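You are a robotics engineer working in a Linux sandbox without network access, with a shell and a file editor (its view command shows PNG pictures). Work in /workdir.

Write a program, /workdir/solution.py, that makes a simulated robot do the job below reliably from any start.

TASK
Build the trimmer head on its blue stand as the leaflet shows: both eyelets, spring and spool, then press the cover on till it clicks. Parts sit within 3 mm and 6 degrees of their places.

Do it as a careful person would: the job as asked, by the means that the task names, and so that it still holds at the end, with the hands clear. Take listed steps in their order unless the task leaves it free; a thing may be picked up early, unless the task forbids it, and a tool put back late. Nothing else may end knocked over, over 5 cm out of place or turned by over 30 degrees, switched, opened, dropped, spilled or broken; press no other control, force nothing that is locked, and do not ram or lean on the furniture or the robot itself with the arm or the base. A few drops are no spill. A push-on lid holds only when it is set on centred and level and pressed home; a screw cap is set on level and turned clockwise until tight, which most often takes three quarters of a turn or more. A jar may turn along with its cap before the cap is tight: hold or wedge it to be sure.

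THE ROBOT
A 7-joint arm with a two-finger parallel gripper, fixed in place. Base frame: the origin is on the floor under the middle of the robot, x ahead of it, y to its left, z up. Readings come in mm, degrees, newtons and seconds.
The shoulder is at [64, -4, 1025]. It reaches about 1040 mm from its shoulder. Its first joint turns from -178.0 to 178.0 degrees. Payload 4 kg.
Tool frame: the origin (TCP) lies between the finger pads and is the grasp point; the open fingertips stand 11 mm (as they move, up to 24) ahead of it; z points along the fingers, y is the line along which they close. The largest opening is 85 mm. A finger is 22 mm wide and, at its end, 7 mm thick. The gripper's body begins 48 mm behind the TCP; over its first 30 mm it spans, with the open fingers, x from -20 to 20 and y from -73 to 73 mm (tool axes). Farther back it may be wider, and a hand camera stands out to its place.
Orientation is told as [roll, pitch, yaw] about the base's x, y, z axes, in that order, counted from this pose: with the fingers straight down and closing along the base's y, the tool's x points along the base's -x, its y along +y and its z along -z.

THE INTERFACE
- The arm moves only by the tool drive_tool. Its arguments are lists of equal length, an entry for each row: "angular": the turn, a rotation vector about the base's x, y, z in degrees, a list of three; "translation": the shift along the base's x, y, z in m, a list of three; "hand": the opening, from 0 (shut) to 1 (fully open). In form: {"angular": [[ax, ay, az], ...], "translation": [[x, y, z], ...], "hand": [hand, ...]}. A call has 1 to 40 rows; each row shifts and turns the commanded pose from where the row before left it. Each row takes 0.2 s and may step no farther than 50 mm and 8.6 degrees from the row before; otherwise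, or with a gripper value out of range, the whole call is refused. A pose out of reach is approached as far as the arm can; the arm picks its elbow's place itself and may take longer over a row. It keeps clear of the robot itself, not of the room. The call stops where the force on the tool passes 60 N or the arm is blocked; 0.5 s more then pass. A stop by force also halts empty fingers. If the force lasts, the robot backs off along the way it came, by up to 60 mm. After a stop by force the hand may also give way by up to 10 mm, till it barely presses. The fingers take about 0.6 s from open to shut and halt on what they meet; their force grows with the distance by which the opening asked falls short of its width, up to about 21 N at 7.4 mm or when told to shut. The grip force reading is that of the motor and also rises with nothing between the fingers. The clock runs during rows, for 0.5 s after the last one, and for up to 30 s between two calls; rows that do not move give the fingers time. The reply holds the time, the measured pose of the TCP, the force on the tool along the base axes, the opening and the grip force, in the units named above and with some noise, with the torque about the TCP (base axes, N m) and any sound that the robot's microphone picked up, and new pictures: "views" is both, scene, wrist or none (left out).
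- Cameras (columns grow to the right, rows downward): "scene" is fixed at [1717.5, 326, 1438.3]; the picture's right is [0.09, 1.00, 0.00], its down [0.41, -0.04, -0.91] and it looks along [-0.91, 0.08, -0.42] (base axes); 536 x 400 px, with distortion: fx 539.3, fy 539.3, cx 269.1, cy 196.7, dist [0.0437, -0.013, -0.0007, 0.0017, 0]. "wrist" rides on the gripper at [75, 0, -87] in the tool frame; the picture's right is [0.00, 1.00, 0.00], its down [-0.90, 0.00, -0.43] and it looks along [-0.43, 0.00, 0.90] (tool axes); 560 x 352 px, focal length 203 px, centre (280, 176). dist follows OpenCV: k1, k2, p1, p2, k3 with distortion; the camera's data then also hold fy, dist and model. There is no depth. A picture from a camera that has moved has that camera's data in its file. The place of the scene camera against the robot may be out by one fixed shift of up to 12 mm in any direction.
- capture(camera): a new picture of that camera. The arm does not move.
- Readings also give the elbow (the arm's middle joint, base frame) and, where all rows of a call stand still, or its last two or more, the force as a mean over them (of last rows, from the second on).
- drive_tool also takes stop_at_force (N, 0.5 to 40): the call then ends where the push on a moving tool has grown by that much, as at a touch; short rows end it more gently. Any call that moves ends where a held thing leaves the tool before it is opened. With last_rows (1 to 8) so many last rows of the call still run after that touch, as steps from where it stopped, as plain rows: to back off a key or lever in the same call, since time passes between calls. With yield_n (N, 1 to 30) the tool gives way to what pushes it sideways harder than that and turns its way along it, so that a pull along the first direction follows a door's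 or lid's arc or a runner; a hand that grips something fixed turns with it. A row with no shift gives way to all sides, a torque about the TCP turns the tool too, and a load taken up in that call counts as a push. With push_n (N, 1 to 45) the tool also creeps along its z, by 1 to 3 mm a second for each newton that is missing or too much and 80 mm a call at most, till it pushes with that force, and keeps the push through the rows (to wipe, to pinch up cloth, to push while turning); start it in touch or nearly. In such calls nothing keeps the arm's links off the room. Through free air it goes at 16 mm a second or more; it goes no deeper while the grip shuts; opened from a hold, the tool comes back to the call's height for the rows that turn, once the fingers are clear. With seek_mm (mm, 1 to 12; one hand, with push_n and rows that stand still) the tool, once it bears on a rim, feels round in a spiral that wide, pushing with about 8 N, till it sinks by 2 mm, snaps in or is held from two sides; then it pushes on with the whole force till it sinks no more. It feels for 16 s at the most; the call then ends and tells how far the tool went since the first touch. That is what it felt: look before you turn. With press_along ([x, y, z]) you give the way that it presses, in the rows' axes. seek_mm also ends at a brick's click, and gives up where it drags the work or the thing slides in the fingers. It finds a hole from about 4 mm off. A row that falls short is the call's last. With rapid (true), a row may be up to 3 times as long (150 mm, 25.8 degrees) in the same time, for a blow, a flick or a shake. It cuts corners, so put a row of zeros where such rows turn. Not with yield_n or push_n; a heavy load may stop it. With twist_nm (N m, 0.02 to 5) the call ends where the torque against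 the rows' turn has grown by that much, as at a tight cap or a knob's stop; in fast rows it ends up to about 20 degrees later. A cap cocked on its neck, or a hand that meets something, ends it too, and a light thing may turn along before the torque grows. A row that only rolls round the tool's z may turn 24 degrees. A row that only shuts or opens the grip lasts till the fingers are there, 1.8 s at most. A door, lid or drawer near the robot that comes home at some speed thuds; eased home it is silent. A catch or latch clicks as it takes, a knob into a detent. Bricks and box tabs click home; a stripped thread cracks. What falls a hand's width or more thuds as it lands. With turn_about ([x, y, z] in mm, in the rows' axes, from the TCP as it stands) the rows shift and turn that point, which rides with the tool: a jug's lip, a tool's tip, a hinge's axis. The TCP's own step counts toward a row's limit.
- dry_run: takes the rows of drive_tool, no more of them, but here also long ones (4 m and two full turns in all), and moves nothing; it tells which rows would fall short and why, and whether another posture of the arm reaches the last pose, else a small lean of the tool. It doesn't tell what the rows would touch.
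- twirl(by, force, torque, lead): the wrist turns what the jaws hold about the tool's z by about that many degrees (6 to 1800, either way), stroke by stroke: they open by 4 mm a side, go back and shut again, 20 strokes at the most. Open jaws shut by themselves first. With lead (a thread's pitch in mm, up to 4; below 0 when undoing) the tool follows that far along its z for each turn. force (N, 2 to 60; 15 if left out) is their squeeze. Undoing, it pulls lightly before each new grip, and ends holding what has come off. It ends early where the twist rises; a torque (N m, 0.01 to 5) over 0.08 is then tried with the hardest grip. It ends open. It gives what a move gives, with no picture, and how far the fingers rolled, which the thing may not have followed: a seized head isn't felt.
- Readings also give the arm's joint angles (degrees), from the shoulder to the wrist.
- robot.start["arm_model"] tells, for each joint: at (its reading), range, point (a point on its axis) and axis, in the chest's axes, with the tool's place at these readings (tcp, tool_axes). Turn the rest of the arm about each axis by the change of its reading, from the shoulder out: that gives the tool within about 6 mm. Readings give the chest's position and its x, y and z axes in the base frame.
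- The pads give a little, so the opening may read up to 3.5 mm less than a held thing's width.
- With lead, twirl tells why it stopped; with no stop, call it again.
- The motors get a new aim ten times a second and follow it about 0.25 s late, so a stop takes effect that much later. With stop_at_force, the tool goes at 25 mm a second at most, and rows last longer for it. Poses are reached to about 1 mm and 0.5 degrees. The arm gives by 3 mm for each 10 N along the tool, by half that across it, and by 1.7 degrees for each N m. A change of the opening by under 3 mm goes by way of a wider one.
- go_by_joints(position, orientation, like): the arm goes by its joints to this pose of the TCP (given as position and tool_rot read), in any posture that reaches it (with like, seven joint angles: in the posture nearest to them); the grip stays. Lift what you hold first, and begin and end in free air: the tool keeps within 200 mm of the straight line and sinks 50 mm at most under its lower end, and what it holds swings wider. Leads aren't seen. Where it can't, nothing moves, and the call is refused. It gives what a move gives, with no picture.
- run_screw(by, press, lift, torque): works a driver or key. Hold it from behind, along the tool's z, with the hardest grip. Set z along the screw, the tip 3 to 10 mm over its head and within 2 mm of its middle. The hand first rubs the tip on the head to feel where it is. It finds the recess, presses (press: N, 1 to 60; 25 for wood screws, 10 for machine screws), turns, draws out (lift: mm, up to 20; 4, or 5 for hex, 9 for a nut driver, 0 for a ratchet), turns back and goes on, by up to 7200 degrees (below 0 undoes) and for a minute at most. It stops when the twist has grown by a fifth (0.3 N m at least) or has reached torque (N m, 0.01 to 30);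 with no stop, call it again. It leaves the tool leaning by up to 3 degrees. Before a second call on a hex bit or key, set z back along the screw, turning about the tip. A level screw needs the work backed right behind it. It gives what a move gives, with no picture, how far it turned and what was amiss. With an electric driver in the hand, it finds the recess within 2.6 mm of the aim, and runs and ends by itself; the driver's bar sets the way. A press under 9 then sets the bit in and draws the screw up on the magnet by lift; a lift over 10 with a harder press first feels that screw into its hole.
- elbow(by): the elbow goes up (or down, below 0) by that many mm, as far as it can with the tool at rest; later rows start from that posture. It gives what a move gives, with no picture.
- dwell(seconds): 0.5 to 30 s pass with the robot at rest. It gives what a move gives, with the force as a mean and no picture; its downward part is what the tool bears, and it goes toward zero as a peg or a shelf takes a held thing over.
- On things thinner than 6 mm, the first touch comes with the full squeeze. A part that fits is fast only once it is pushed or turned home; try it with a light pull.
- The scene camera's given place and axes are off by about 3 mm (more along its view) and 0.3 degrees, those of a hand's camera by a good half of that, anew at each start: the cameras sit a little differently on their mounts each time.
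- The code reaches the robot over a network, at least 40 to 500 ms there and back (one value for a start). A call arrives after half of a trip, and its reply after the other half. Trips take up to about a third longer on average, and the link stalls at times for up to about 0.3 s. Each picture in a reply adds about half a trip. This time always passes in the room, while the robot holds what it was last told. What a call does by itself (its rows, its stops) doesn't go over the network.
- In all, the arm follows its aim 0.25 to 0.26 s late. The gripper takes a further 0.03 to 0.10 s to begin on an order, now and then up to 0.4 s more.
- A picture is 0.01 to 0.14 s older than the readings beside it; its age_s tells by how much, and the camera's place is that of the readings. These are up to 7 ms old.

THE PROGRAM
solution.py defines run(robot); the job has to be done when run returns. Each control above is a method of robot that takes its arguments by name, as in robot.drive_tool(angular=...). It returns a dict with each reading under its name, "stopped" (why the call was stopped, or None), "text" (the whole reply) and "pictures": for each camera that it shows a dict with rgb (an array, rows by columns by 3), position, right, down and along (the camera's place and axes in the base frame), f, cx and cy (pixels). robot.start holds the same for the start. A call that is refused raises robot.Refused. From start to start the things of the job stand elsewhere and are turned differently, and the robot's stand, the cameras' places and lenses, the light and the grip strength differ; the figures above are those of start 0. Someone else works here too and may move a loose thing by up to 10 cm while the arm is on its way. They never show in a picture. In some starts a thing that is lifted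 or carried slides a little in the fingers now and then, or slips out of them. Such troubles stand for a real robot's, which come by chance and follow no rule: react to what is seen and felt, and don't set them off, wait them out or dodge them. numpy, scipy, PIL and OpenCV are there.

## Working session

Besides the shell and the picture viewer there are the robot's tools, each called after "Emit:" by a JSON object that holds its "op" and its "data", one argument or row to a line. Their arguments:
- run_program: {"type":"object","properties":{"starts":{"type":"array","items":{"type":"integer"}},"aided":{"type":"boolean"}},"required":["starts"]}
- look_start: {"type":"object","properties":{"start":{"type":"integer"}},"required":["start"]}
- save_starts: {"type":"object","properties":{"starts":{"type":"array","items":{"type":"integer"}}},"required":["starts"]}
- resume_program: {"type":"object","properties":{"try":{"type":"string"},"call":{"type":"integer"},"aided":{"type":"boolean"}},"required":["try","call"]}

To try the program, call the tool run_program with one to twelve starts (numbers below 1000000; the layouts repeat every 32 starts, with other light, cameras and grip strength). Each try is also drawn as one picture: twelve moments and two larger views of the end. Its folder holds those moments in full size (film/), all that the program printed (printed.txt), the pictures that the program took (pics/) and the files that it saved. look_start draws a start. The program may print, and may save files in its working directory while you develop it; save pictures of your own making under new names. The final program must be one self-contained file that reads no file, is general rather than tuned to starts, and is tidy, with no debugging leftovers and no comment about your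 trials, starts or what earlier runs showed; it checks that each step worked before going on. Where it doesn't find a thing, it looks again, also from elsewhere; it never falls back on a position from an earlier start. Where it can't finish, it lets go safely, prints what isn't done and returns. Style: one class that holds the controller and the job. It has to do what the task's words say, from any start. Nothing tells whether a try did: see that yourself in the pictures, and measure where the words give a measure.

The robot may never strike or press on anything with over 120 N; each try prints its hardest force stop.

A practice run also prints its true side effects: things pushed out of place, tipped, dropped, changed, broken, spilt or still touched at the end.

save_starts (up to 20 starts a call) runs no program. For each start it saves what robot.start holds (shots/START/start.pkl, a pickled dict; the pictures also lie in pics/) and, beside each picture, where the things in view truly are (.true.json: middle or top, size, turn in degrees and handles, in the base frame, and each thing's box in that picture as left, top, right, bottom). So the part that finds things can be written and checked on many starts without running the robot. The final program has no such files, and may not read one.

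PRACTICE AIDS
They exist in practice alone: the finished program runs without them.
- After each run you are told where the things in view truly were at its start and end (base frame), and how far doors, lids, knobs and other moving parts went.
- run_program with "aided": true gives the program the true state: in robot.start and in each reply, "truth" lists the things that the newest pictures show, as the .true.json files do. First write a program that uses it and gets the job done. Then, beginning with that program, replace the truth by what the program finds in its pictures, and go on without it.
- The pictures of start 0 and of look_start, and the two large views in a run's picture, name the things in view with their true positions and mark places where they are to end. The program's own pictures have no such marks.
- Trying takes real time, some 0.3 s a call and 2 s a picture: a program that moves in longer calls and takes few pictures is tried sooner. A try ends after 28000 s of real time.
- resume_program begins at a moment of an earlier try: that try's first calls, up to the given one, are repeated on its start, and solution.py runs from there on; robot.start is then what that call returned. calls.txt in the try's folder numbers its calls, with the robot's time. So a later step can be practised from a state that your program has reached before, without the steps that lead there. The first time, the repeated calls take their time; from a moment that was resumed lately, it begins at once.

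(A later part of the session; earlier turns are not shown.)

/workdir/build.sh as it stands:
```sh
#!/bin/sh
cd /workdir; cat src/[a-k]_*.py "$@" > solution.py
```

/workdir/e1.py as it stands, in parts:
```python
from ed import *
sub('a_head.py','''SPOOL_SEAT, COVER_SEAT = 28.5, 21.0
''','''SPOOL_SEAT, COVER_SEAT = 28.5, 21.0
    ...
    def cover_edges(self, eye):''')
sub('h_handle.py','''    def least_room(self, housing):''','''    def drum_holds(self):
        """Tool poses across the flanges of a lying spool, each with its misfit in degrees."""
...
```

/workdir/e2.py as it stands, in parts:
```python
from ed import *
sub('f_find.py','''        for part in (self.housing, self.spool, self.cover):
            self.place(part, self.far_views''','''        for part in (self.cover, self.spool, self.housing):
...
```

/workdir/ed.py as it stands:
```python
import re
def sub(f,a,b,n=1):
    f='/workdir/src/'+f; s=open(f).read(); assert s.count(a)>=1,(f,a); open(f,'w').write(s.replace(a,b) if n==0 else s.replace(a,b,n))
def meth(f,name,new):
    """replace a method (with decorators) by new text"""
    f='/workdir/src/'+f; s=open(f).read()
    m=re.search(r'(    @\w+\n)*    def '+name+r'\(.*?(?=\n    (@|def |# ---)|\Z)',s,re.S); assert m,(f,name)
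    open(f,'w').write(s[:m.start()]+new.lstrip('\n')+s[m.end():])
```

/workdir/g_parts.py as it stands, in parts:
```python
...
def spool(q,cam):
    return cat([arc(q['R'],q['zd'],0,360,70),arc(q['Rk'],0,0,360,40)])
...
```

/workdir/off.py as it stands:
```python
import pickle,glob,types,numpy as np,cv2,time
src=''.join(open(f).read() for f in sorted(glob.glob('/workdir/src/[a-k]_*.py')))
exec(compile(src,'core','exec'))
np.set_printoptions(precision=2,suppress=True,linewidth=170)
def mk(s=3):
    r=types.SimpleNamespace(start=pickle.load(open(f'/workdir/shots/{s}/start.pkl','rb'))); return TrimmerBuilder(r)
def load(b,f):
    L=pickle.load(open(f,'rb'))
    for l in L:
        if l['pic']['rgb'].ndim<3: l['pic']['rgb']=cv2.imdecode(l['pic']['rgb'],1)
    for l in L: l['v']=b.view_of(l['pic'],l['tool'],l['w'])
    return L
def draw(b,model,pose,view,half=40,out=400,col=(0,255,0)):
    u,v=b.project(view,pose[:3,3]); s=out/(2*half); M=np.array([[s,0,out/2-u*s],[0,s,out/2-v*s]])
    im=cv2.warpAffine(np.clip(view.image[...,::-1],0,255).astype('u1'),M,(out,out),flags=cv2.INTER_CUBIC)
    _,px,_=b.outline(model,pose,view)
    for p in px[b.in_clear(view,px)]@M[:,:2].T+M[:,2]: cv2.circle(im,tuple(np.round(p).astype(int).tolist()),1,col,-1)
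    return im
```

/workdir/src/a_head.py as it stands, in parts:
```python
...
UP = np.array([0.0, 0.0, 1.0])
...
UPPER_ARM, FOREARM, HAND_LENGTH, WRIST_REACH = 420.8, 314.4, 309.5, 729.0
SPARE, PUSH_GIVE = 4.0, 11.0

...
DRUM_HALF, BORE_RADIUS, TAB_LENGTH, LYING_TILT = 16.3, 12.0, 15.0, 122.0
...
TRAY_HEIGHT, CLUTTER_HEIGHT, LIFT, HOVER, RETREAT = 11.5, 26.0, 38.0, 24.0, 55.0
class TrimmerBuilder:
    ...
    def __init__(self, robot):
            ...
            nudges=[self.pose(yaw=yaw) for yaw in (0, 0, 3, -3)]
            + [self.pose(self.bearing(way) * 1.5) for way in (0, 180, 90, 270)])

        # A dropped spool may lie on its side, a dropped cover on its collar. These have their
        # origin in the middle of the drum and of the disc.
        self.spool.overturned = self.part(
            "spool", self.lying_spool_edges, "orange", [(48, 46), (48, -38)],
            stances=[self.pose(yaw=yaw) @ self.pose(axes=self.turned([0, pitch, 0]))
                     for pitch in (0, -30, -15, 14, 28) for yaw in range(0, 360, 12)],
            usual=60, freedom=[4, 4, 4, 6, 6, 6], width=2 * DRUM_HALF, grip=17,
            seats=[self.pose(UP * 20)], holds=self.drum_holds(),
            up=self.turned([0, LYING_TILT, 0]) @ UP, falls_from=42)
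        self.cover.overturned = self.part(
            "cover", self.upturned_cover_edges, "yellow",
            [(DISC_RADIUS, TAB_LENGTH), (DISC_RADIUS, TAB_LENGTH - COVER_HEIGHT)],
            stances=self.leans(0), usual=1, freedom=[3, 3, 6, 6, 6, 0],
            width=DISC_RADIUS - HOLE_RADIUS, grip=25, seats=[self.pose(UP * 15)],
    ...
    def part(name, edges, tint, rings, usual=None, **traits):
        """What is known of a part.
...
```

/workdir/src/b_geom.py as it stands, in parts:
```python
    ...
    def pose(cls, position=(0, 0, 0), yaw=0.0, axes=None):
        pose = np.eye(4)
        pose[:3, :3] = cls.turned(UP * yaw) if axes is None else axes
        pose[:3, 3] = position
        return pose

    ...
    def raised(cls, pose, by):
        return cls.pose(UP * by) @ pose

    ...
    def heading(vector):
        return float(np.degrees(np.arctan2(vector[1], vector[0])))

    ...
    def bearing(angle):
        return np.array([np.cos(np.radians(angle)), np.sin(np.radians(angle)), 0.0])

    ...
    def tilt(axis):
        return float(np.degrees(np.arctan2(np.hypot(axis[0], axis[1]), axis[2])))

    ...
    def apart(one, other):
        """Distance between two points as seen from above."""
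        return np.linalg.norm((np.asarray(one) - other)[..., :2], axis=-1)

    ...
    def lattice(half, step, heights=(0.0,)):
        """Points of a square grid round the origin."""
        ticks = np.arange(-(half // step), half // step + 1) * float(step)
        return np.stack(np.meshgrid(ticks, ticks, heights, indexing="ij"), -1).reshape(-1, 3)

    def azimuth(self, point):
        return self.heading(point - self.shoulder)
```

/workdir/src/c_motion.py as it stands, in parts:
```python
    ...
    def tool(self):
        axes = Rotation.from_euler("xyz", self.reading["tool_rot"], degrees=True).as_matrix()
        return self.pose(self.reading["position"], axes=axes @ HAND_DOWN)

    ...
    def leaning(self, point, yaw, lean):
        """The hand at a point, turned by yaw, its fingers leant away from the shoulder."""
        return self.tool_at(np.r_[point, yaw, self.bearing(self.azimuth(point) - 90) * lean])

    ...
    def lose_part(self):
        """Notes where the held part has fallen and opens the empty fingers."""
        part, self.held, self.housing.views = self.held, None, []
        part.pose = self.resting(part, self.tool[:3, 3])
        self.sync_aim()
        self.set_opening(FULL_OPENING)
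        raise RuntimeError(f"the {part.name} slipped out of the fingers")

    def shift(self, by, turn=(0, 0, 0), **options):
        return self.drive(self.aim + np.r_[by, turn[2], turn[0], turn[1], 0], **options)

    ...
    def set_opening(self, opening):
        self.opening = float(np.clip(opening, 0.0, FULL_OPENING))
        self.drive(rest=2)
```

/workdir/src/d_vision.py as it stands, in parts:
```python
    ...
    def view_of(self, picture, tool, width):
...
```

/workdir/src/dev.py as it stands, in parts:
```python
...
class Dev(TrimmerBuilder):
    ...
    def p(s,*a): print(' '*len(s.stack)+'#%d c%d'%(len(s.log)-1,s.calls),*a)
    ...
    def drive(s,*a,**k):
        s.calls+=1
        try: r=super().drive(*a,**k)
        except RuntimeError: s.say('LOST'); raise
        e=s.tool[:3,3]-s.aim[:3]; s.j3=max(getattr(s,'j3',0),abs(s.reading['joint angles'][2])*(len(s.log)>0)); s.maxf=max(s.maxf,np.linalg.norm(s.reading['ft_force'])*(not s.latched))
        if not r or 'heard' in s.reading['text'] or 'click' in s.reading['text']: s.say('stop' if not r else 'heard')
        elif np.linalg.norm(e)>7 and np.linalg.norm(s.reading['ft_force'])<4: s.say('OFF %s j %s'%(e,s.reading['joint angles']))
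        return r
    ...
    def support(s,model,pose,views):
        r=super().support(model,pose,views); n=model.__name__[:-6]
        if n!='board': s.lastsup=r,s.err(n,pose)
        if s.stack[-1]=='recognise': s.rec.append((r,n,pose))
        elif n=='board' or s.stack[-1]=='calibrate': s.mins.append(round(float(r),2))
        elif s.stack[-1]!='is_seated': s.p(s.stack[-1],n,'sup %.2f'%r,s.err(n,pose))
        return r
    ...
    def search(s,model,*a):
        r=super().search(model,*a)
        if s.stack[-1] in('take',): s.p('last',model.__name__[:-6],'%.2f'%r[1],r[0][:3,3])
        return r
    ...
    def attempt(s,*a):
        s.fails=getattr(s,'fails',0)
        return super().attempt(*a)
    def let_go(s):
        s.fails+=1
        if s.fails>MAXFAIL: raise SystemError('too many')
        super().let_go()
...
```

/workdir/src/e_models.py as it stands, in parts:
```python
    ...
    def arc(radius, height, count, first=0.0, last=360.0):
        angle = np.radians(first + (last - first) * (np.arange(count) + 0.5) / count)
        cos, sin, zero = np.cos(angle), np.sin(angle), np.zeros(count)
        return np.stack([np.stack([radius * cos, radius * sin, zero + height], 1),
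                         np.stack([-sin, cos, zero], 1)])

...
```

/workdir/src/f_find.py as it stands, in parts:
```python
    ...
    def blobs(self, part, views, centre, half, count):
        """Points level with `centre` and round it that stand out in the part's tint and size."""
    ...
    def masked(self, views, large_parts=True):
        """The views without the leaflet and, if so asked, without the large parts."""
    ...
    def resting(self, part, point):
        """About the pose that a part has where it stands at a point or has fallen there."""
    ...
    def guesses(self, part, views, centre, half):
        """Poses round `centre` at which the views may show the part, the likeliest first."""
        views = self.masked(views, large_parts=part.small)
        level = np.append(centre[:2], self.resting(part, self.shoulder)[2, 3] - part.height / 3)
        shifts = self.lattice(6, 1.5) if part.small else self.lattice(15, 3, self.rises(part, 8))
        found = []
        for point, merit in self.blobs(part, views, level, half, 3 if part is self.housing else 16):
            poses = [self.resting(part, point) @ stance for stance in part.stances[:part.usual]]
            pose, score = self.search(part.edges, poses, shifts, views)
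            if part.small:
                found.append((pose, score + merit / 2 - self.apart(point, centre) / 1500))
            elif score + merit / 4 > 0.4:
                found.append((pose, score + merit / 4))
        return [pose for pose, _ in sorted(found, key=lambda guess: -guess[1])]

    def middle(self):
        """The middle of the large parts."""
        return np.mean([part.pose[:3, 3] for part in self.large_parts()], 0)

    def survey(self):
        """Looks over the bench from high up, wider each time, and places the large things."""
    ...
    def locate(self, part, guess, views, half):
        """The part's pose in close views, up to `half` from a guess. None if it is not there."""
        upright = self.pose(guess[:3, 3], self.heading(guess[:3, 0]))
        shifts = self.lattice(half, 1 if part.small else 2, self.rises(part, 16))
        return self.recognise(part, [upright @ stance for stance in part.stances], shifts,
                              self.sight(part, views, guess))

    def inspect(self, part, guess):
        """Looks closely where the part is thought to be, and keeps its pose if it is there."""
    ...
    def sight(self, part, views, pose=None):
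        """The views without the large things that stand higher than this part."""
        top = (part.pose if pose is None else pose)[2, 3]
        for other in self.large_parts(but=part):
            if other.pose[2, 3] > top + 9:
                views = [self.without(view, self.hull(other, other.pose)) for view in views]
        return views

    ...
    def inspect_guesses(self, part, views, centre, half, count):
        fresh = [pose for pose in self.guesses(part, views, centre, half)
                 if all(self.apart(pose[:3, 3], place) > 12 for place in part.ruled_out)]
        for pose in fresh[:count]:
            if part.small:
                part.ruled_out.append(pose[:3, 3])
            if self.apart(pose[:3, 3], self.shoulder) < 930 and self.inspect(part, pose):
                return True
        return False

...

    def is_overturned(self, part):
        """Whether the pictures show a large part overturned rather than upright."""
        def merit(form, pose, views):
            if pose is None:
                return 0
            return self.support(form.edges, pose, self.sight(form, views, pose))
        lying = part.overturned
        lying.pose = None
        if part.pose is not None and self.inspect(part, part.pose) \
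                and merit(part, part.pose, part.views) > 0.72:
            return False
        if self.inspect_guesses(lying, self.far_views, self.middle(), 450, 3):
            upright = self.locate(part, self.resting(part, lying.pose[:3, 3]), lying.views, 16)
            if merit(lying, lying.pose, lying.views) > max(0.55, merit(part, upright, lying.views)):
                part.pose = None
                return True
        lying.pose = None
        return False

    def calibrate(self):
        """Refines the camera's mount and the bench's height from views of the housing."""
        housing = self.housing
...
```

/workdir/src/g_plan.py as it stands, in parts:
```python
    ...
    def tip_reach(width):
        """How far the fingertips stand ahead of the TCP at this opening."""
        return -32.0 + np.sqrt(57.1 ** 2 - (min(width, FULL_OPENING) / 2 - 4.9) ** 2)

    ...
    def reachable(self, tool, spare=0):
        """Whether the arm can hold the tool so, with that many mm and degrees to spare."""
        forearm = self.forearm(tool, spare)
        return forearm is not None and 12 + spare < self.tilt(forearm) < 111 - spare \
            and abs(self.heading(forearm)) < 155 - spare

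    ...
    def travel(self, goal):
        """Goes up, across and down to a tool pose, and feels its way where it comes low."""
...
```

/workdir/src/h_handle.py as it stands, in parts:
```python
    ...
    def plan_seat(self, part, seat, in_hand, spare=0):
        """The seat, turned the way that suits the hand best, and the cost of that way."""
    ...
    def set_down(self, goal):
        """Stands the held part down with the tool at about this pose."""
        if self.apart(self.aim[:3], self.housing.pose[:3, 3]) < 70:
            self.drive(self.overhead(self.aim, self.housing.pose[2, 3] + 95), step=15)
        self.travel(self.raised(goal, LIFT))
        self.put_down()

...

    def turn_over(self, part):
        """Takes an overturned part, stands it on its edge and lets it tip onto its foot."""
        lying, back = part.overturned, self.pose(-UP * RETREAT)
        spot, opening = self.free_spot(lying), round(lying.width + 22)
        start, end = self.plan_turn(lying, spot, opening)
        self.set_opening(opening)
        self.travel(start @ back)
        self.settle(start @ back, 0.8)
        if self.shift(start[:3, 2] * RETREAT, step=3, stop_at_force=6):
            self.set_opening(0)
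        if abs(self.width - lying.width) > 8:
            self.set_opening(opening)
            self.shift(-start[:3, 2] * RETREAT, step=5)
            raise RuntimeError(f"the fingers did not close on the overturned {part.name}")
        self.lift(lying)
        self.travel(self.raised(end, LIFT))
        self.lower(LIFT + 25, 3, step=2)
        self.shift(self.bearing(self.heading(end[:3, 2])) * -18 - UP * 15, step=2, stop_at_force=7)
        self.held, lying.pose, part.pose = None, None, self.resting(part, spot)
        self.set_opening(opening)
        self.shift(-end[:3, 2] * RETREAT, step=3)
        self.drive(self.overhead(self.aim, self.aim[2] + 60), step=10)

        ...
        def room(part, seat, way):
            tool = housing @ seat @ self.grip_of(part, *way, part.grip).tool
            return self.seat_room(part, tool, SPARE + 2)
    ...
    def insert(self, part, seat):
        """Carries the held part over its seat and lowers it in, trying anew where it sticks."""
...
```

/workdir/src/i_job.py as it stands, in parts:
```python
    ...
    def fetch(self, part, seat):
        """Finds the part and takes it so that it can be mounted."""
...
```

```bash
cd /workdir && cat > /tmp/p.py <<'E'
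import sys; sys.path.insert(0,'/workdir')
from ed import *
sub('a_head.py',"for pitch in (0, -30, -15, 14, 28)","for pitch in (0, -30, -15, 14, 28, 43, 58)")
sub('a_head.py',"\n                     for pitch in (0, -30, -15, 14, 28, 43, 58) for yaw in range(0, 360, 12)],","\n                     for pitch in (0, -30, -15, 14, 28, 43, 58) for yaw in range(0, 360, 12)],")
meth('f_find.py','is_overturned','''
    def is_overturned(self, part):
        """Whether the pictures show a large part overturned rather than upright."""
        def merit(form, pose, views):
            if pose is None:
                return 0
            return self.support(form.edges, pose, self.sight(form, views, pose))
        lying = part.overturned
        lying.pose = None
        seen = part.pose is not None and self.inspect(part, part.pose)
        if seen and merit(part, part.pose, part.views) > 0.72:
            return False
        if seen and self.inspect(lying, self.resting(lying, part.pose[:3, 3])) \\
                or self.inspect_guesses(lying, self.far_views, self.middle(), 450, 3):
            upright = self.locate(part, self.resting(part, lying.pose[:3, 3]), lying.views, 16)
            if merit(lying, lying.pose, lying.views) > max(0.52, merit(part, upright, lying.views)):
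                part.pose = None
                return True
        lying.pose = None
        return False
''')
sub('f_find.py','''        return [pose for pose, _ in sorted(found, key=lambda guess: -guess[1])]
''','''        return [pose for pose, _ in sorted(found, key=lambda guess: -guess[1])
                if self.apart(pose[:3, 3], self.shoulder) < FARTHEST]
''')
sub('f_find.py',"if self.apart(pose[:3, 3], self.shoulder) < 930 and self.inspect(part, pose):","if self.inspect(part, pose):")
sub('a_head.py',"SPARE, PUSH_GIVE = 4.0, 11.0","FARTHEST, SPARE, PUSH_GIVE = 920.0, 4.0, 11.0")
sub('h_handle.py','''    def turn_over(self, part):
        """Takes an overturned part, stands it on its edge and lets it tip onto its foot."""
        lying, back = part.overturned, self.pose(-UP * RETREAT)
''','''    def topple(self, lying):
        """Pushes at the flange of a spool that stands on its knob, so that it lies down."""
        centre = lying.pose[:3, 3] + UP * (DRUM_HALF - 8 + self.tip_reach(0))
        away = self.heading(centre - self.housing.pose[:3, 3])
        self.set_opening(0)
        for way, turn in product(away + np.array([70, -70, 100, -100, 30, -30]), (0, 90, -90)):
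            start = self.leaning(centre - self.bearing(way) * 68, self.azimuth(centre) + 180 + turn, 0)
            if self.reachable(start, SPARE) and self.room(start) > 5:
                self.travel(start)
                self.shift(self.bearing(way) * 58, step=3, stop_at_force=8)
                self.shift(UP * LIFT * 2 - self.bearing(way) * 20, step=10)
                return

    def turn_over(self, part):
        """Takes an overturned part, stands it on its edge and lets it tip onto its foot."""
        lying, back = part.overturned, self.pose(-UP * RETREAT)
        if part is self.spool and self.tilt(lying.pose[:3, :3] @ lying.up) > 152:
            self.topple(lying)
            raise RuntimeError("the spool stood on its knob")
''')
sub('h_handle.py','''            start = self.leaning(centre - self.bearing(way) * 68, self.azimuth(centre) + 180 + turn, 0)
''','''            start = self.leaning(centre - self.bearing(way) * 70, yaw + turn, 0)
''')
sub('h_handle.py','''        away = self.heading(centre - self.housing.pose[:3, 3])
        self.set_opening(0)
''','''        away, yaw = self.heading(centre - self.housing.pose[:3, 3]), self.azimuth(centre) - 180
        self.set_opening(0)
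''')
sub('h_handle.py',"self.shift(self.bearing(way) * 58,","self.shift(self.bearing(way) * 60,")
E
python /tmp/p.py;  awk 'length>100' src/[a-k]_*.py
cat > src/exp8.py <<'E'

# practice only: resumed after a drop; stand the spool upright again
def build(s):
    s.attempt(s.calibrate); s.eyelet.mounted=True; p=s.spool; p.handled=True
    def back():
        s.fetch(p,p.seats[0]); s.set_down(s.picked_at); print('Upright',p.name)
    s.attempt(back)
Dev.build=build
MAXFAIL=3
_init=Dev.__init__
def init(s,robot):
    if 'arm_model' not in robot.start: raise SystemError(str(list(robot.start)))
    _init(s,robot)
Dev.__init__=init
E
./build.sh src/dev.py src/exp8.py; python - <<'E'
import pickle
for r,i in (('028_start6',96),('029_start2',92),('026_start8',57)):
    L=pickle.load(open(f'/workdir/runs/{r}/log.pkl','rb')); t=L[i]['t']
    print(r,t,[l.strip() for l in open(f'/workdir/runs/{r}/calls.txt') if abs(float(l.split()[1])-t)<1.2])
E
```

```text
028_start6 738.2 ['358 737.2 s drive_tool', '359 738.2 s drive_tool']
029_start2 726.6 ['343 725.5 s drive_tool', '344 726.6 s drive_tool']
026_start8 480.7 ['259 479.7 s drive_tool', '260 480.7 s drive_tool']
```

Emit:
{"op": "resume_program", "data": {
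  "try": "026_start8",
  "call": 260,
  "aided": true
}}

```text
start 8: the program ran to its end; ended at 646 s after 84 calls; force stops 0; side effects: none; picture: runs/030_start8/film.png
truly, at the start (base frame, mm): trimmer head stand middle [440.0, 422.0, 846.0], turned 135.0 degrees; line eyelet middle [646.0, 199.0, 813.0], turned 118.0 degrees; line eyelet middle [342.0, 378.0, 809.0], turned -115.0 degrees; feed spring middle [615.0, 73.0, 815.0], turned -23.0 degrees; line spool middle [578.0, 228.0, 835.0], turned -39.0 degrees; head cover middle [749.0, -10.0, 818.0], turned -52.0 degrees; trimmer head leaflet middle [170.0, 612.0, 933.0], turned -48.0 degrees; blue head parts tray middle [627.0, 158.0, 810.0], turned -39.0 degrees; filing kit lid middle [693.0, 406.0, 826.0], turned to -0.0 degrees (shut 0.0, open 120.0); file handle middle [678.0, 450.0, 814.0], turned -48.0 degrees
truly, at the end (base frame, mm): trimmer head stand middle [440.0, 422.0, 846.0], turned 135.0 degrees; line eyelet middle [477.0, 385.0, 873.0], turned 135.0 degrees; line eyelet middle [404.0, 459.0, 873.0], turned -45.0 degrees; feed spring middle [615.0, 73.0, 815.0], turned -23.0 degrees; line spool middle [580.0, 227.0, 835.0], turned -40.0 degrees; head cover middle [772.0, -69.0, 818.0], turned -52.0 degrees; blue head parts tray middle [627.0, 158.0, 810.0], turned -39.0 degrees; depth gauge middle [732.0, 357.0, 805.0], turned -45.0 degrees; filing kit lid middle [693.0, 406.0, 826.0], turned to -0.0 degrees (shut 0.0, open 120.0); filing kit pack middle [693.0, 406.0, 808.0], turned -48.0 degrees; flange nut middle [803.0, 237.0, 804.0], turned -45.0 degrees; left guide roller middle [745.0, 386.0, 809.0], turned to -36000.0 degrees (shut -36000.0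, open 36000.0); right guide roller middle [764.0, 365.0, 809.0], turned to -36000.0 degrees (shut -36000.0, open 36000.0); roller guide middle [754.0, 375.0, 808.0], turned -48.0 degrees; file handle middle [678.0, 450.0, 814.0], turned -48.0 degrees; flange nut middle [827.0, 198.0, 804.0], turned -25.0 degrees
truly, parts that move: filing kit lid turns from 0 (shut) to 120 (open) degrees: -0 at the start, -0 to -0 on the way, -0 at the end; left guide roller turns from -36000 (shut) to 36000 (open) degrees: -36000 at the start, -36000 to -36000 on the way, -36000 at the end; right guide roller turns from -36000 (shut) to 36000 (open) degrees: -36000 at the start, -36000 to -36000 on the way, -36000 at the end
Upright spool done 0 calls 83 pics 20 real 202 j3 66 F 2
```

Emit:
{"op": "resume_program", "data": {
  "try": "029_start2",
  "call": 344,
  "aided": true
}}

```text
start 2: the program ran to its end; ended at 873 s after 73 calls; force stops 0; side effects: head cover on the floor; picture: runs/031_start2/film.png
truly, at the start (base frame, mm): trimmer head stand middle [454.0, 398.0, 846.0], turned -139.0 degrees; line eyelet middle [520.0, 481.0, 809.0], turned 75.0 degrees; line eyelet middle [728.0, 293.0, 809.0], turned -66.0 degrees; feed spring middle [630.0, 201.0, 815.0], turned 71.0 degrees; line spool middle [612.0, 290.0, 835.0], turned -47.0 degrees; head cover middle [720.0, 170.0, 824.0], turned -47.0 degrees; trimmer head leaflet middle [245.0, 668.0, 933.0], turned -47.0 degrees; blue head parts tray middle [649.0, 214.0, 810.0], turned -47.0 degrees
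truly, at the end (base frame, mm): trimmer head stand middle [454.0, 398.0, 846.0], turned -139.0 degrees; line eyelet middle [520.0, 481.0, 809.0], turned 75.0 degrees; line eyelet middle [742.0, 302.0, 809.0], turned -47.0 degrees; feed spring middle [598.0, 238.0, 815.0], turned 81.0 degrees; line spool middle [642.0, 300.0, 835.0], turned -51.0 degrees; blue head parts tray middle [679.0, 217.0, 810.0], turned -54.0 degrees; filing kit lid middle [728.0, 441.0, 826.0], turned to -0.0 degrees (shut 0.0, open 120.0); depth gauge middle [767.0, 393.0, 805.0], turned -45.0 degrees; filing kit pack middle [728.0, 442.0, 808.0], turned -47.0 degrees; left guide roller middle [780.0, 421.0, 809.0], turned to -36000.0 degrees (shut -36000.0, open 36000.0); roller guide middle [789.0, 411.0, 808.0], turned -47.0 degrees; right guide roller middle [799.0, 401.0, 809.0], turned to -36000.0 degrees (shut -36000.0, open 36000.0); file handle middle [714.0, 486.0, 814.0], turned -48.0 degrees; flange nut middle [838.0, 273.0, 804.0], turned -45.0 degrees; round file middle [765.0, 465.0, 812.0], turned 133.0 degrees; round file middle [770.0, 471.0, 812.0], turned 133.0 degrees
truly, parts that move: filing kit lid turns from 0 (shut) to 120 (open) degrees: -0 at the start, -0 to -0 on the way, -0 at the end; left guide roller turns from -36000 (shut) to 36000 (open) degrees: -36000 at the start, -36000 to -36000 on the way, -36000 at the end; right guide roller turns from -36000 (shut) to 36000 (open) degrees: -36000 at the start, -36000 to -36000 on the way, -36000 at the end
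Upright spool done 0 calls 72 pics 18 real 169 j3 54 F 2
```

```bash
cd /workdir && cat > src/exp7.py <<'E'

# practice only: drop the spool beside the housing's rim, then stand it upright again
def drop(s,p,off):
    seat,_=s.plan_seat(p,p.seats[0],s.in_hand)
    goal=s.raised(s.housing.pose@seat,p.entry+HOVER)@np.linalg.inv(s.in_hand)
    way=s.bearing(s.heading(s.tool[:3,3]-goal[:3,3]))
    s.travel(s.pose(way*off)@goal); s.p('DROP',p.name,off)
    s.opening=85.; s.drive(rest=4); s.lose_part()
def build(s):
    s.attempt(s.calibrate); s.eyelet.mounted=True; p=s.spool
    for off in (40,44,37,42,None):
        s.fails=0
        s.attempt(s.fetch,p,p.seats[0]); print('Held')
        if off is None: return s.set_down(s.picked_at)
        try: drop(s,p,off)
        except RuntimeError as e: s.p('x',e); s.let_go()
        s.survey()
        T=[t for l in s.log[-6:] for t in l['truth'] if p.name in t['name']]
        s.p('TRUE',T[-1:] and (T[-1]['centre'],T[-1]['tilt'])); print('Tilt',T and T[-1]['tilt'])
Dev.build=build
MAXFAIL=3
E
./build.sh src/dev.py src/exp7.py
```

```text
(no output)
```

Emit:
{"op": "run_program", "data": {
  "starts": [2,6,8,12],
  "aided": true
}}

```text
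start 2: the program ran to its end; ended at 833 s after 394 calls; force stops 0; side effects: none; picture: runs/032_start2/film.png
truly, at the start (base frame, mm): trimmer head stand middle [454.0, 398.0, 846.0], turned -139.0 degrees; line eyelet middle [520.0, 481.0, 809.0], turned 75.0 degrees; line eyelet middle [728.0, 293.0, 809.0], turned -66.0 degrees; feed spring middle [630.0, 201.0, 815.0], turned 71.0 degrees; line spool middle [612.0, 290.0, 835.0], turned -47.0 degrees; head cover middle [720.0, 170.0, 824.0], turned -47.0 degrees; trimmer head leaflet middle [245.0, 668.0, 933.0], turned -47.0 degrees; blue head parts tray middle [649.0, 214.0, 810.0], turned -47.0 degrees
truly, at the end (base frame, mm): trimmer head stand middle [454.0, 398.0, 846.0], turned -139.0 degrees; line eyelet middle [520.0, 481.0, 809.0], turned 75.0 degrees; line eyelet middle [728.0, 293.0, 809.0], turned -66.0 degrees; feed spring middle [633.0, 200.0, 815.0], turned 72.0 degrees; line spool middle [568.0, 248.0, 835.0], turned 145.0 degrees; head cover middle [720.0, 169.0, 824.0], turned -48.0 degrees; blue head parts tray middle [649.0, 214.0, 810.0], turned -47.0 degrees; filing kit lid middle [728.0, 441.0, 826.0], turned to -0.0 degrees (shut 0.0, open 120.0); depth gauge middle [767.0, 393.0, 805.0], turned -45.0 degrees; filing kit pack middle [728.0, 442.0, 808.0], turned -47.0 degrees; flange nut middle [838.0, 273.0, 804.0], turned -45.0 degrees; left guide roller middle [780.0, 421.0, 809.0], turned to -36000.0 degrees (shut -36000.0, open 36000.0); roller guide middle [789.0, 411.0, 808.0], turned -47.0 degrees; right guide roller middle [799.0, 401.0, 809.0], turned to -36000.0 degrees (shut -36000.0, open 36000.0); file handle middle [714.0, 486.0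, 814.0], turned -48.0 degrees; round file middle [765.0, 465.0, 812.0], turned 133.0 degrees
truly, parts that move: filing kit lid turns from 0 (shut) to 120 (open) degrees: -0 at the start, -0 to -0 on the way, -0 at the end; left guide roller turns from -36000 (shut) to 36000 (open) degrees: -36000 at the start, -36000 to -36000 on the way, -36000 at the end; right guide roller turns from -36000 (shut) to 36000 (open) degrees: -36000 at the start, -36000 to -36000 on the way, -36000 at the end
Held Tilt 90 Held Tilt 121 Setback: the spool slipped out of the fingers. Held Tilt 29 Held Tilt 128 Held done 0 calls 394 pics 94 real 976 j3 48 F 3

start 6: the program ran to its end; ended at 985 s after 430 calls; force stops 0; side effects: none; picture: runs/032_start6/film.png
truly, at the start (base frame, mm): trimmer head stand middle [378.0, 296.0, 846.0], turned 2.0 degrees; line eyelet middle [457.0, 421.0, 809.0], turned -81.0 degrees; line eyelet middle [495.0, 348.0, 809.0], turned -105.0 degrees; feed spring middle [571.0, 13.0, 811.0], turned 84.0 degrees; line spool middle [563.0, 206.0, 835.0], turned -45.0 degrees; head cover middle [725.0, 110.0, 821.0], turned 106.0 degrees; trimmer head leaflet middle [175.0, 558.0, 933.0], turned -44.0 degrees
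truly, at the end (base frame, mm): trimmer head stand middle [378.0, 296.0, 846.0], turned 2.0 degrees; line eyelet middle [457.0, 421.0, 809.0], turned -81.0 degrees; line eyelet middle [495.0, 348.0, 809.0], turned -105.0 degrees; feed spring middle [571.0, 13.0, 811.0], turned 84.0 degrees; line spool middle [582.0, 107.0, 835.0], turned 91.0 degrees; head cover middle [725.0, 109.0, 821.0], turned 106.0 degrees; blue head parts tray middle [605.0, 131.0, 810.0], turned -45.0 degrees; flange nut middle [767.0, 202.0, 804.0], turned -45.0 degrees; flange nut middle [792.0, 163.0, 804.0], turned -25.0 degrees; depth gauge middle [696.0, 322.0, 805.0], turned -45.0 degrees; right guide roller middle [728.0, 330.0, 809.0], turned to -36000.0 degrees (shut -36000.0, open 36000.0); filing kit lid middle [657.0, 370.0, 826.0], turned to -0.0 degrees (shut 0.0, open 120.0); roller guide middle [719.0, 340.0, 808.0], turned -47.0 degrees; left guide roller middle [709.0, 350.0, 809.0], turned to -36000.0 degrees (shut -36000.0, open 36000.0); spark plug middle [833.0, 230.0, 807.0], turned 35.0 degrees; filing kit pack middle [657.0, 371.0, 808.0], turned -47.0 degrees
truly, parts that move: filing kit lid turns from 0 (shut) to 120 (open) degrees: -0 at the start, -0 to -0 on the way, -0 at the end; left guide roller turns from -36000 (shut) to 36000 (open) degrees: -36000 at the start, -36000 to -36000 on the way, -36000 at the end; right guide roller turns from -36000 (shut) to 36000 (open) degrees: -36000 at the start, -36000 to -36000 on the way, -36000 at the end; grease gun plunger slides from 0 (shut) to 13 (open) mm: -0 at the start, -0 to -0 on the way, -0 at the end
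Held Tilt 128 Held Tilt 127 Held Tilt 128 Held Tilt 180 Setback: the spool stood on its knob. Held done 0 calls 429 pics 98 real 1167 j3 46 F 7

start 8: the program ran to its end; ended at 1260 s after 523 calls; force stops 0; side effects: none; picture: runs/032_start8/film.png
truly, at the start (base frame, mm): trimmer head stand middle [440.0, 422.0, 846.0], turned 135.0 degrees; line eyelet middle [646.0, 199.0, 813.0], turned 118.0 degrees; line eyelet middle [342.0, 378.0, 809.0], turned -115.0 degrees; feed spring middle [615.0, 73.0, 815.0], turned -23.0 degrees; line spool middle [578.0, 228.0, 835.0], turned -39.0 degrees; head cover middle [749.0, -10.0, 818.0], turned -52.0 degrees; trimmer head leaflet middle [170.0, 612.0, 933.0], turned -48.0 degrees; blue head parts tray middle [627.0, 158.0, 810.0], turned -39.0 degrees; filing kit lid middle [693.0, 406.0, 826.0], turned to -0.0 degrees (shut 0.0, open 120.0); file handle middle [678.0, 450.0, 814.0], turned -48.0 degrees
truly, at the end (base frame, mm): trimmer head stand middle [440.0, 422.0, 846.0], turned 135.0 degrees; line eyelet middle [646.0, 199.0, 813.0], turned 118.0 degrees; line eyelet middle [342.0, 378.0, 809.0], turned -115.0 degrees; feed spring middle [615.0, 73.0, 815.0], turned -23.0 degrees; line spool middle [577.0, 255.0, 837.0], turned -48.0 degrees; head cover middle [749.0, -10.0, 818.0], turned -52.0 degrees; blue head parts tray middle [627.0, 158.0, 810.0], turned -39.0 degrees; flange nut middle [803.0, 237.0, 804.0], turned -45.0 degrees; depth gauge middle [732.0, 357.0, 805.0], turned -46.0 degrees; filing kit lid middle [693.0, 406.0, 826.0], turned to -0.0 degrees (shut 0.0, open 120.0); right guide roller middle [764.0, 365.0, 809.0], turned to -36000.0 degrees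 (shut -36000.0, open 36000.0); flange nut middle [827.0, 198.0, 804.0], turned -25.0 degrees; roller guide middle [754.0, 375.0, 808.0], turned -48.0 degrees; left guide roller middle [745.0, 386.0, 809.0], turned to -36000.0 degrees (shut -36000.0, open 36000.0); filing kit pack middle [693.0, 406.0, 808.0], turned -48.0 degrees; round file middle [729.0, 430.0, 812.0], turned 132.0 degrees
truly, parts that move: filing kit lid turns from 0 (shut) to 120 (open) degrees: -0 at the start, -0 to -0 on the way, -0 at the end; left guide roller turns from -36000 (shut) to 36000 (open) degrees: -36000 at the start, -36000 to -36000 on the way, -36000 at the end; right guide roller turns from -36000 (shut) to 36000 (open) degrees: -36000 at the start, -36000 to -36000 on the way, -36000 at the end
GAVE UP
Held Tilt 127 Held Tilt 90 Setback: the spool is not in sight. Setback: the spool is not in sight. Held Tilt 128 Setback: the spool is not in sight. Setback: the spool is not in sight. Setback: the spool is not in sight. Setback: the spool is not in sight. done 0 calls 519 pics 154 real 1518 j3 52 F 3

start 12: the program ran to its end; ended at 507 s after 206 calls; force stops 0; side effects: none; picture: runs/032_start12/film.png
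truly, at the start (base frame, mm): trimmer head stand middle [456.0, 377.0, 846.0], turned -44.0 degrees; line eyelet middle [601.0, 317.0, 813.0], turned -31.0 degrees; line eyelet middle [828.0, 220.0, 809.0], turned 121.0 degrees; feed spring middle [666.0, 90.0, 815.0], turned -29.0 degrees; line spool middle [640.0, 259.0, 835.0], turned 127.0 degrees; head cover middle [731.0, 151.0, 824.0], turned -46.0 degrees; blue head parts tray middle [660.0, 193.0, 810.0], turned -46.0 degrees
truly, at the end (base frame, mm): trimmer head stand middle [514.0, 413.0, 846.0], turned -44.0 degrees; line eyelet middle [601.0, 317.0, 813.0], turned -31.0 degrees; line eyelet middle [828.0, 220.0, 809.0], turned 121.0 degrees; feed spring middle [666.0, 90.0, 815.0], turned -29.0 degrees; line spool middle [656.0, 360.0, 831.0], turned -11.0 degrees; head cover middle [731.0, 151.0, 824.0], turned -46.0 degrees
truly, parts that move: filing kit lid turns from 0 (shut) to 120 (open) degrees: -0 at the start, -0 to -0 on the way, -0 at the end; right guide roller turns from -36000 (shut) to 36000 (open) degrees: -36000 at the start, -36000 to -36000 on the way, -36000 at the end; left guide roller turns from -36000 (shut) to 36000 (open) degrees: -36000 at the start, -36000 to -36000 on the way, -36000 at the end
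GAVE UP
Held Tilt 180 Setback: the spool is not in sight. Setback: the arm was stopped on its way. Setback: the arm was stopped on its way. Setback: the arm was stopped on its way. done 0 calls 202 pics 62 real 589 j3 126 F 2
```

```bash
cd /workdir && cp -r src old/src6; sed -n '/TRUE/,$p' runs/032_start12/trace.txt | cut -c1-260 | head -48; echo; sed -n '/Tilt 90/,$p' runs/032_start8/trace.txt | grep -E "lying|Tilt|TRUE|Held" | cut -c1-150
```

```text
 #27 c95 TRUE ([656.0, 360.0, 831.0], 180)
Tilt 180
   #29 c101 inspect spool sup 0.11 [ 158.5 -680.3  856.6] y-3.6 t32.6 ERR [ -482.6 -1033.4    -0.1] yaw 7.4 tilt180
   #31 c108 inspect lying_spool sup 0.43 [720.7 149.9 818.7] y21.4 t42.4 ERR [  64.7 -210.1  -12.3] yaw 32.4 tilt180
 #31 c108 overturned False
  #33 c114 inspect spool sup 0.11 [ 154.8 -659.   882.6] y4.8 t34.5 ERR [ -489.8 -1032.1    26.5] yaw 15.8 tilt180
  #33 c114 look_round
  #39 c132 inspect spool sup 0.14 [ 146.5 -658.4  877.9] y-2.6 t30.3 ERR [ -515.2 -1032.7    20.6] yaw 8.4 tilt180
Setback: the spool is not in sight.
  #39 c132 survey
  #45 c145 survey cover sup 0.86 [732.1 156.  841.1] y0.0 t0.0 ERR [ 1.1  5.  -0.9] yaw 46.0 tilt0
  #45 c145 survey housing sup 0.72 [514.5 413.7 882.1] y-43.6 t0.0 ERR [0.5 0.7 0.1] yaw 0.4 tilt0
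   #47 c151 inspect spool sup 0.15 [ 147.9 -685.7  854.4] y-2.0 t24.3 ERR [ -496.3 -1041.6    -4.4] yaw 9.0 tilt180
   #47 c152 stop [677.9 184.4 942.4] F [0.0, -0.1, 0.4] w 85.2 out of reach, approached as far as the arm can: row 28 (row 28: joint 1 at its end (1 is at the shoulder); short by 14.0 mm and 1.0 degrees)
Setback: the arm was stopped on its way.
  #47 c152 survey
  #47 c153 stop [ 646.7  173.  1041. ] F [-0.2, -0.5, 0.2] w 85.2 out of reach, approached as far as the arm can: row 4 (row 4: joint 1 at its end (1 is at the shoulder); short by 20.0 mm and 0.0 degrees)
  #47 c154 stop [ 612.9  162.6 1116.1] F [-0.5, 0.6, -0.4] w 85.2 out of reach, approached as far as the arm can: row 4 (row 4: joint 1, 6 at its end (1 is at the shoulder); short by 29.0 mm and 0.0 degrees)
  #47 c155 stop [ 611.7  161.7 1120.2] F [-0.3, -0.4, 0.1] w 85.2 out of reach, approached as far as the arm can: row 1 (row 1: joint 1, 6 at its end (1 is at the shoulder); short by 25.0 mm and 0.0 degrees)
  #47 c156 stop [ 610.6  161.6 1124.3] F [0.4, -0.7, -0.4] w 85.2 out of reach, approached as far as the arm can: row 1 (row 1: joint 1, 6 at its end (1 is at the shoulder); short by 21.0 mm and 0.0 degrees)
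  #47 c157 stop [ 610.5  160.5 1128.5] F [-0.2, -0.2, 0.6] w 85.2 out of reach, approached as far as the arm can: row 1 (row 1: joint 1, 6 at its end (1 is at the shoulder); short by 16.0 mm and 0.0 degrees)
  #47 c158 stop [ 608.8  159.  1136.2] F [-0.7, -0.5, 0.0] w 85.2 out of reach, approached as far as the arm can: row 1 (row 1: joint 1, 6 at its end (1 is at the shoulder); short by 9.0 mm and 0.0 degrees)
  #53 c171 survey cover sup 0.85 [732.1 156.  841.1] y0.0 t0.0 ERR [ 1.1  5.  -0.9] yaw 46.0 tilt0
  #53 c171 survey spool sup -0.04 [ 157.1 -687.   871.1] y0.0 t0.0 ERR [ -498.9 -1047.      9.6] yaw 11.0 tilt180
  #53 c171 placed spool [ 205.1 -301.   855.1] y0.0 t0.0 ERR [-450.9 -661.    -6.4] yaw 11.0 tilt180
  #53 c171 survey housing sup 0.72 [514.5 413.7 882.1] y-43.6 t0.0 ERR [0.5 0.7 0.1] yaw 0.4 tilt0
   #55 c178 inspect spool sup 0.10 [ 185.8 -274.   867.2] y4.0 t30.1 ERR [-459.5 -645.     9.8] yaw 15.0 tilt180
   #55 c179 stop [677.  195.  924.8] F [-0.7, -0.2, -0.1] w 85.2 out of reach, approached as far as the arm can: row 19 (row 19: joint 1 at its end (1 is at the shoulder); short by 23.0 mm and 2.0 degrees)
Setback: the arm was stopped on its way.
  #55 c179 survey
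  #55 c180 stop [ 642.3  181.6 1043.5] F [0.0, 0.3, 0.5] w 85.2 out of reach, approached as far as the arm can: row 4 (row 4: joint 1 at its end (1 is at the shoulder); short by 11.0 mm and 1.0 degrees)
  #55 c181 stop [ 638.3  178.1 1059.1] F [-0.3, 0.5, -0.1] w 85.2 out of reach, approached as far as the arm can: row 1 (row 1: joint 1 at its end (1 is at the shoulder); short by 9.0 mm and 1.0 degrees)
  #55 c182 stop [ 632.7  172.8 1079.8] F [-0.6, -0.3, -0.8] w 85.2 out of reach, approached as far as the arm can: row 1 (row 1: joint 1 at its end (1 is at the shoulder); short by 10.0 mm and 1.0 degrees)
  #55 c183 stop [ 631.4  169.9 1091. ] F [0.0, 0.2, -0.1] w 85.2 out of reach, approached as far as the arm can: row 1 (row 1: joint 1 at its end (1 is at the shoulder); short by 23.0 mm and 1.0 degrees)
  #55 c184 stop [ 629.8  167.6 1099.9] F [0.0, -0.3, 0.0] w 85.2 out of reach, approached as far as the arm can: row 1 (row 1: joint 1 at its end (1 is at the shoulder); short by 18.0 mm and 1.0 degrees)
  #55 c185 stop [ 627.2  164.1 1110.8] F [0.7, -0.3, -0.1] w 85.2 out of reach, approached as far as the arm can: row 1 (row 1: joint 1 at its end (1 is at the shoulder); short by 11.0 mm and 1.0 degrees)
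  #55 c186 stop [ 627.1  164.6 1113.2] F [0.8, 0.1, -0.4] w 85.2 out of reach, approached as far as the arm can: row 1 (row 1: joint 1 at its end (1 is at the shoulder); short by 31.0 mm and 0.0 degrees)
  #55 c187 stop [ 626.6  163.7 1116. ] F [0.7, 0.3, 0.1] w 85.2 out of reach, approached as far as the arm can: row 1 (row 1: joint 1 at its end (1 is at the shoulder); short by 29.0 mm and 0.0 degrees)
  #55 c188 stop [ 626.9  162.7 1119.9] F [-0.3, -0.2, -0.1] w 85.2 out of reach, approached as far as the arm can: row 1 (row 1: joint 1 at its end (1 is at the shoulder); short by 26.0 mm and 0.0 degrees)
  #55 c189 stop [ 626.6  161.3 1122.2] F [-0.6, 0.3, 0.8] w 85.2 out of reach, approached as far as the arm can: row 1 (row 1: joint 1 at its end (1 is at the shoulder); short by 22.0 mm and 0.0 degrees)
  #61 c201 survey cover sup 0.87 [732.1 156.  841.1] y0.0 t0.0 ERR [ 1.1  5.  -0.9] yaw 46.0 tilt0
  #61 c201 survey spool sup -0.00 [ 205.1 -301.   855.1] y0.0 t0.0 ERR [-450.9 -661.    -6.4] yaw 11.0 tilt180
  #61 c201 placed spool [ 151.1 -693.   863.1] y0.0 t0.0 ERR [ -504.9 -1053.      1.6] yaw 11.0 tilt180
  #61 c201 survey housing sup 0.72 [514.5 413.7 882.1] y-43.6 t0.0 ERR [0.5 0.7 0.1] yaw 0.4 tilt0
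   #61 c202 stop [  59.8   58.3 1090.3] F [-0.2, 0.0, 1.0] w 85.2 out of reach, approached as far as the arm can: row 13 (row 13: the arm would meet the robot's body; short by 23.0 mm and 3.0 degrees)
Setback: the arm was stopped on its way.

Tilt 90
   #43 c173 inspect lying_spool sup 0.52 [565.3 382.8 836.5] y153.0 t31.7 ERR [12.3 -6.2 -4.5] yaw -89.0 tilt90
  #43 c173 is_overturned lying_spool sup 0.52 [565.3 382.8 836.5] y153.0 t31.7 ERR [12.3 -6.2 -4.5] yaw -89.0 tilt90
   #75 c263 inspect lying_spool sup 0.52 [566.5 381.8 837.8] y153.5 t31.8 ERR [13.5 -7.2 -3.2] yaw -88.5 tilt90
  #75 c263 is_overturned lying_spool sup 0.52 [566.5 381.8 837.8] y153.5 t31.8 ERR [13.5 -7.2 -3.2] yaw -88.5 tilt90
Held
 #89 c330 TRUE ([577.0, 255.0, 837.0], 128)
Tilt 128
   #127 c442 inspect lying_spool sup 0.27 [957.4 164.2 817.4] y-118.7 t13.4 ERR [380.4 -90.8 -19.6] yaw -70.7 tilt128
```

```bash
cd /workdir && cat > t.py <<'E'
from off import *
b=mk(8); L=pickle.load(open('runs/032_start8/log.pkl','rb')); F=b.spool.overturned
def view(i): return b.view_of({**L[i]['pic'],'rgb':cv2.imdecode(L[i]['pic']['rgb'],1)},L[i]['tool'],L[i]['w'])
l=L[89]; b.bench=l['bench']; b.board=l['board']; b.camera_fix=l['fix']; b.housing.pose=l['poses']['housing']
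c=np.array([577,255,837.]); V=b.masked([view(i) for i in range(84,90)],False)
level=np.append(b.housing.pose[:2,3]+[150,-100],b.bench+27)
for p,m in b.blobs(F,V,level,450,5):
    pose,sc=b.search(F.edges,[b.resting(F,p)@st for st in F.stances[:60]],b.lattice(15,3,range(-8,9,4)),V); print((p-c).round(),round(m,2),round(sc,2))
ims=[]
for v in V[2:5]:
    ims.append(draw(b,lambda e:b.arc(1,0,3),b.pose(c),v,half=50,out=300))
v=V[3]; import copy; w=copy.copy(v); w.image=np.dstack([v.tints['orange']*255]*3); ims.append(draw(b,lambda e:b.arc(1,0,3),b.pose(c),w,half=50,out=300))
V=[view(42),view(43)]; P=b.locate(F,b.pose([565,382,837]),V,16)
im2=[draw(b,F.edges,P,v,half=90,out=600) for v in V]
cv2.imwrite('v/a.png',np.vstack([np.hstack(ims),np.hstack(im2)]))
E
python t.py
```

```text
[ 174. -253.  -10.] 0.13 0.35
[ 19.   7. -10.] 0.12 0.24
[199. 417. -10.] 0.08 0.25
[ 79. 517. -10.] 0.08 0.34
[314. 287. -10.] 0.08 0.23
```

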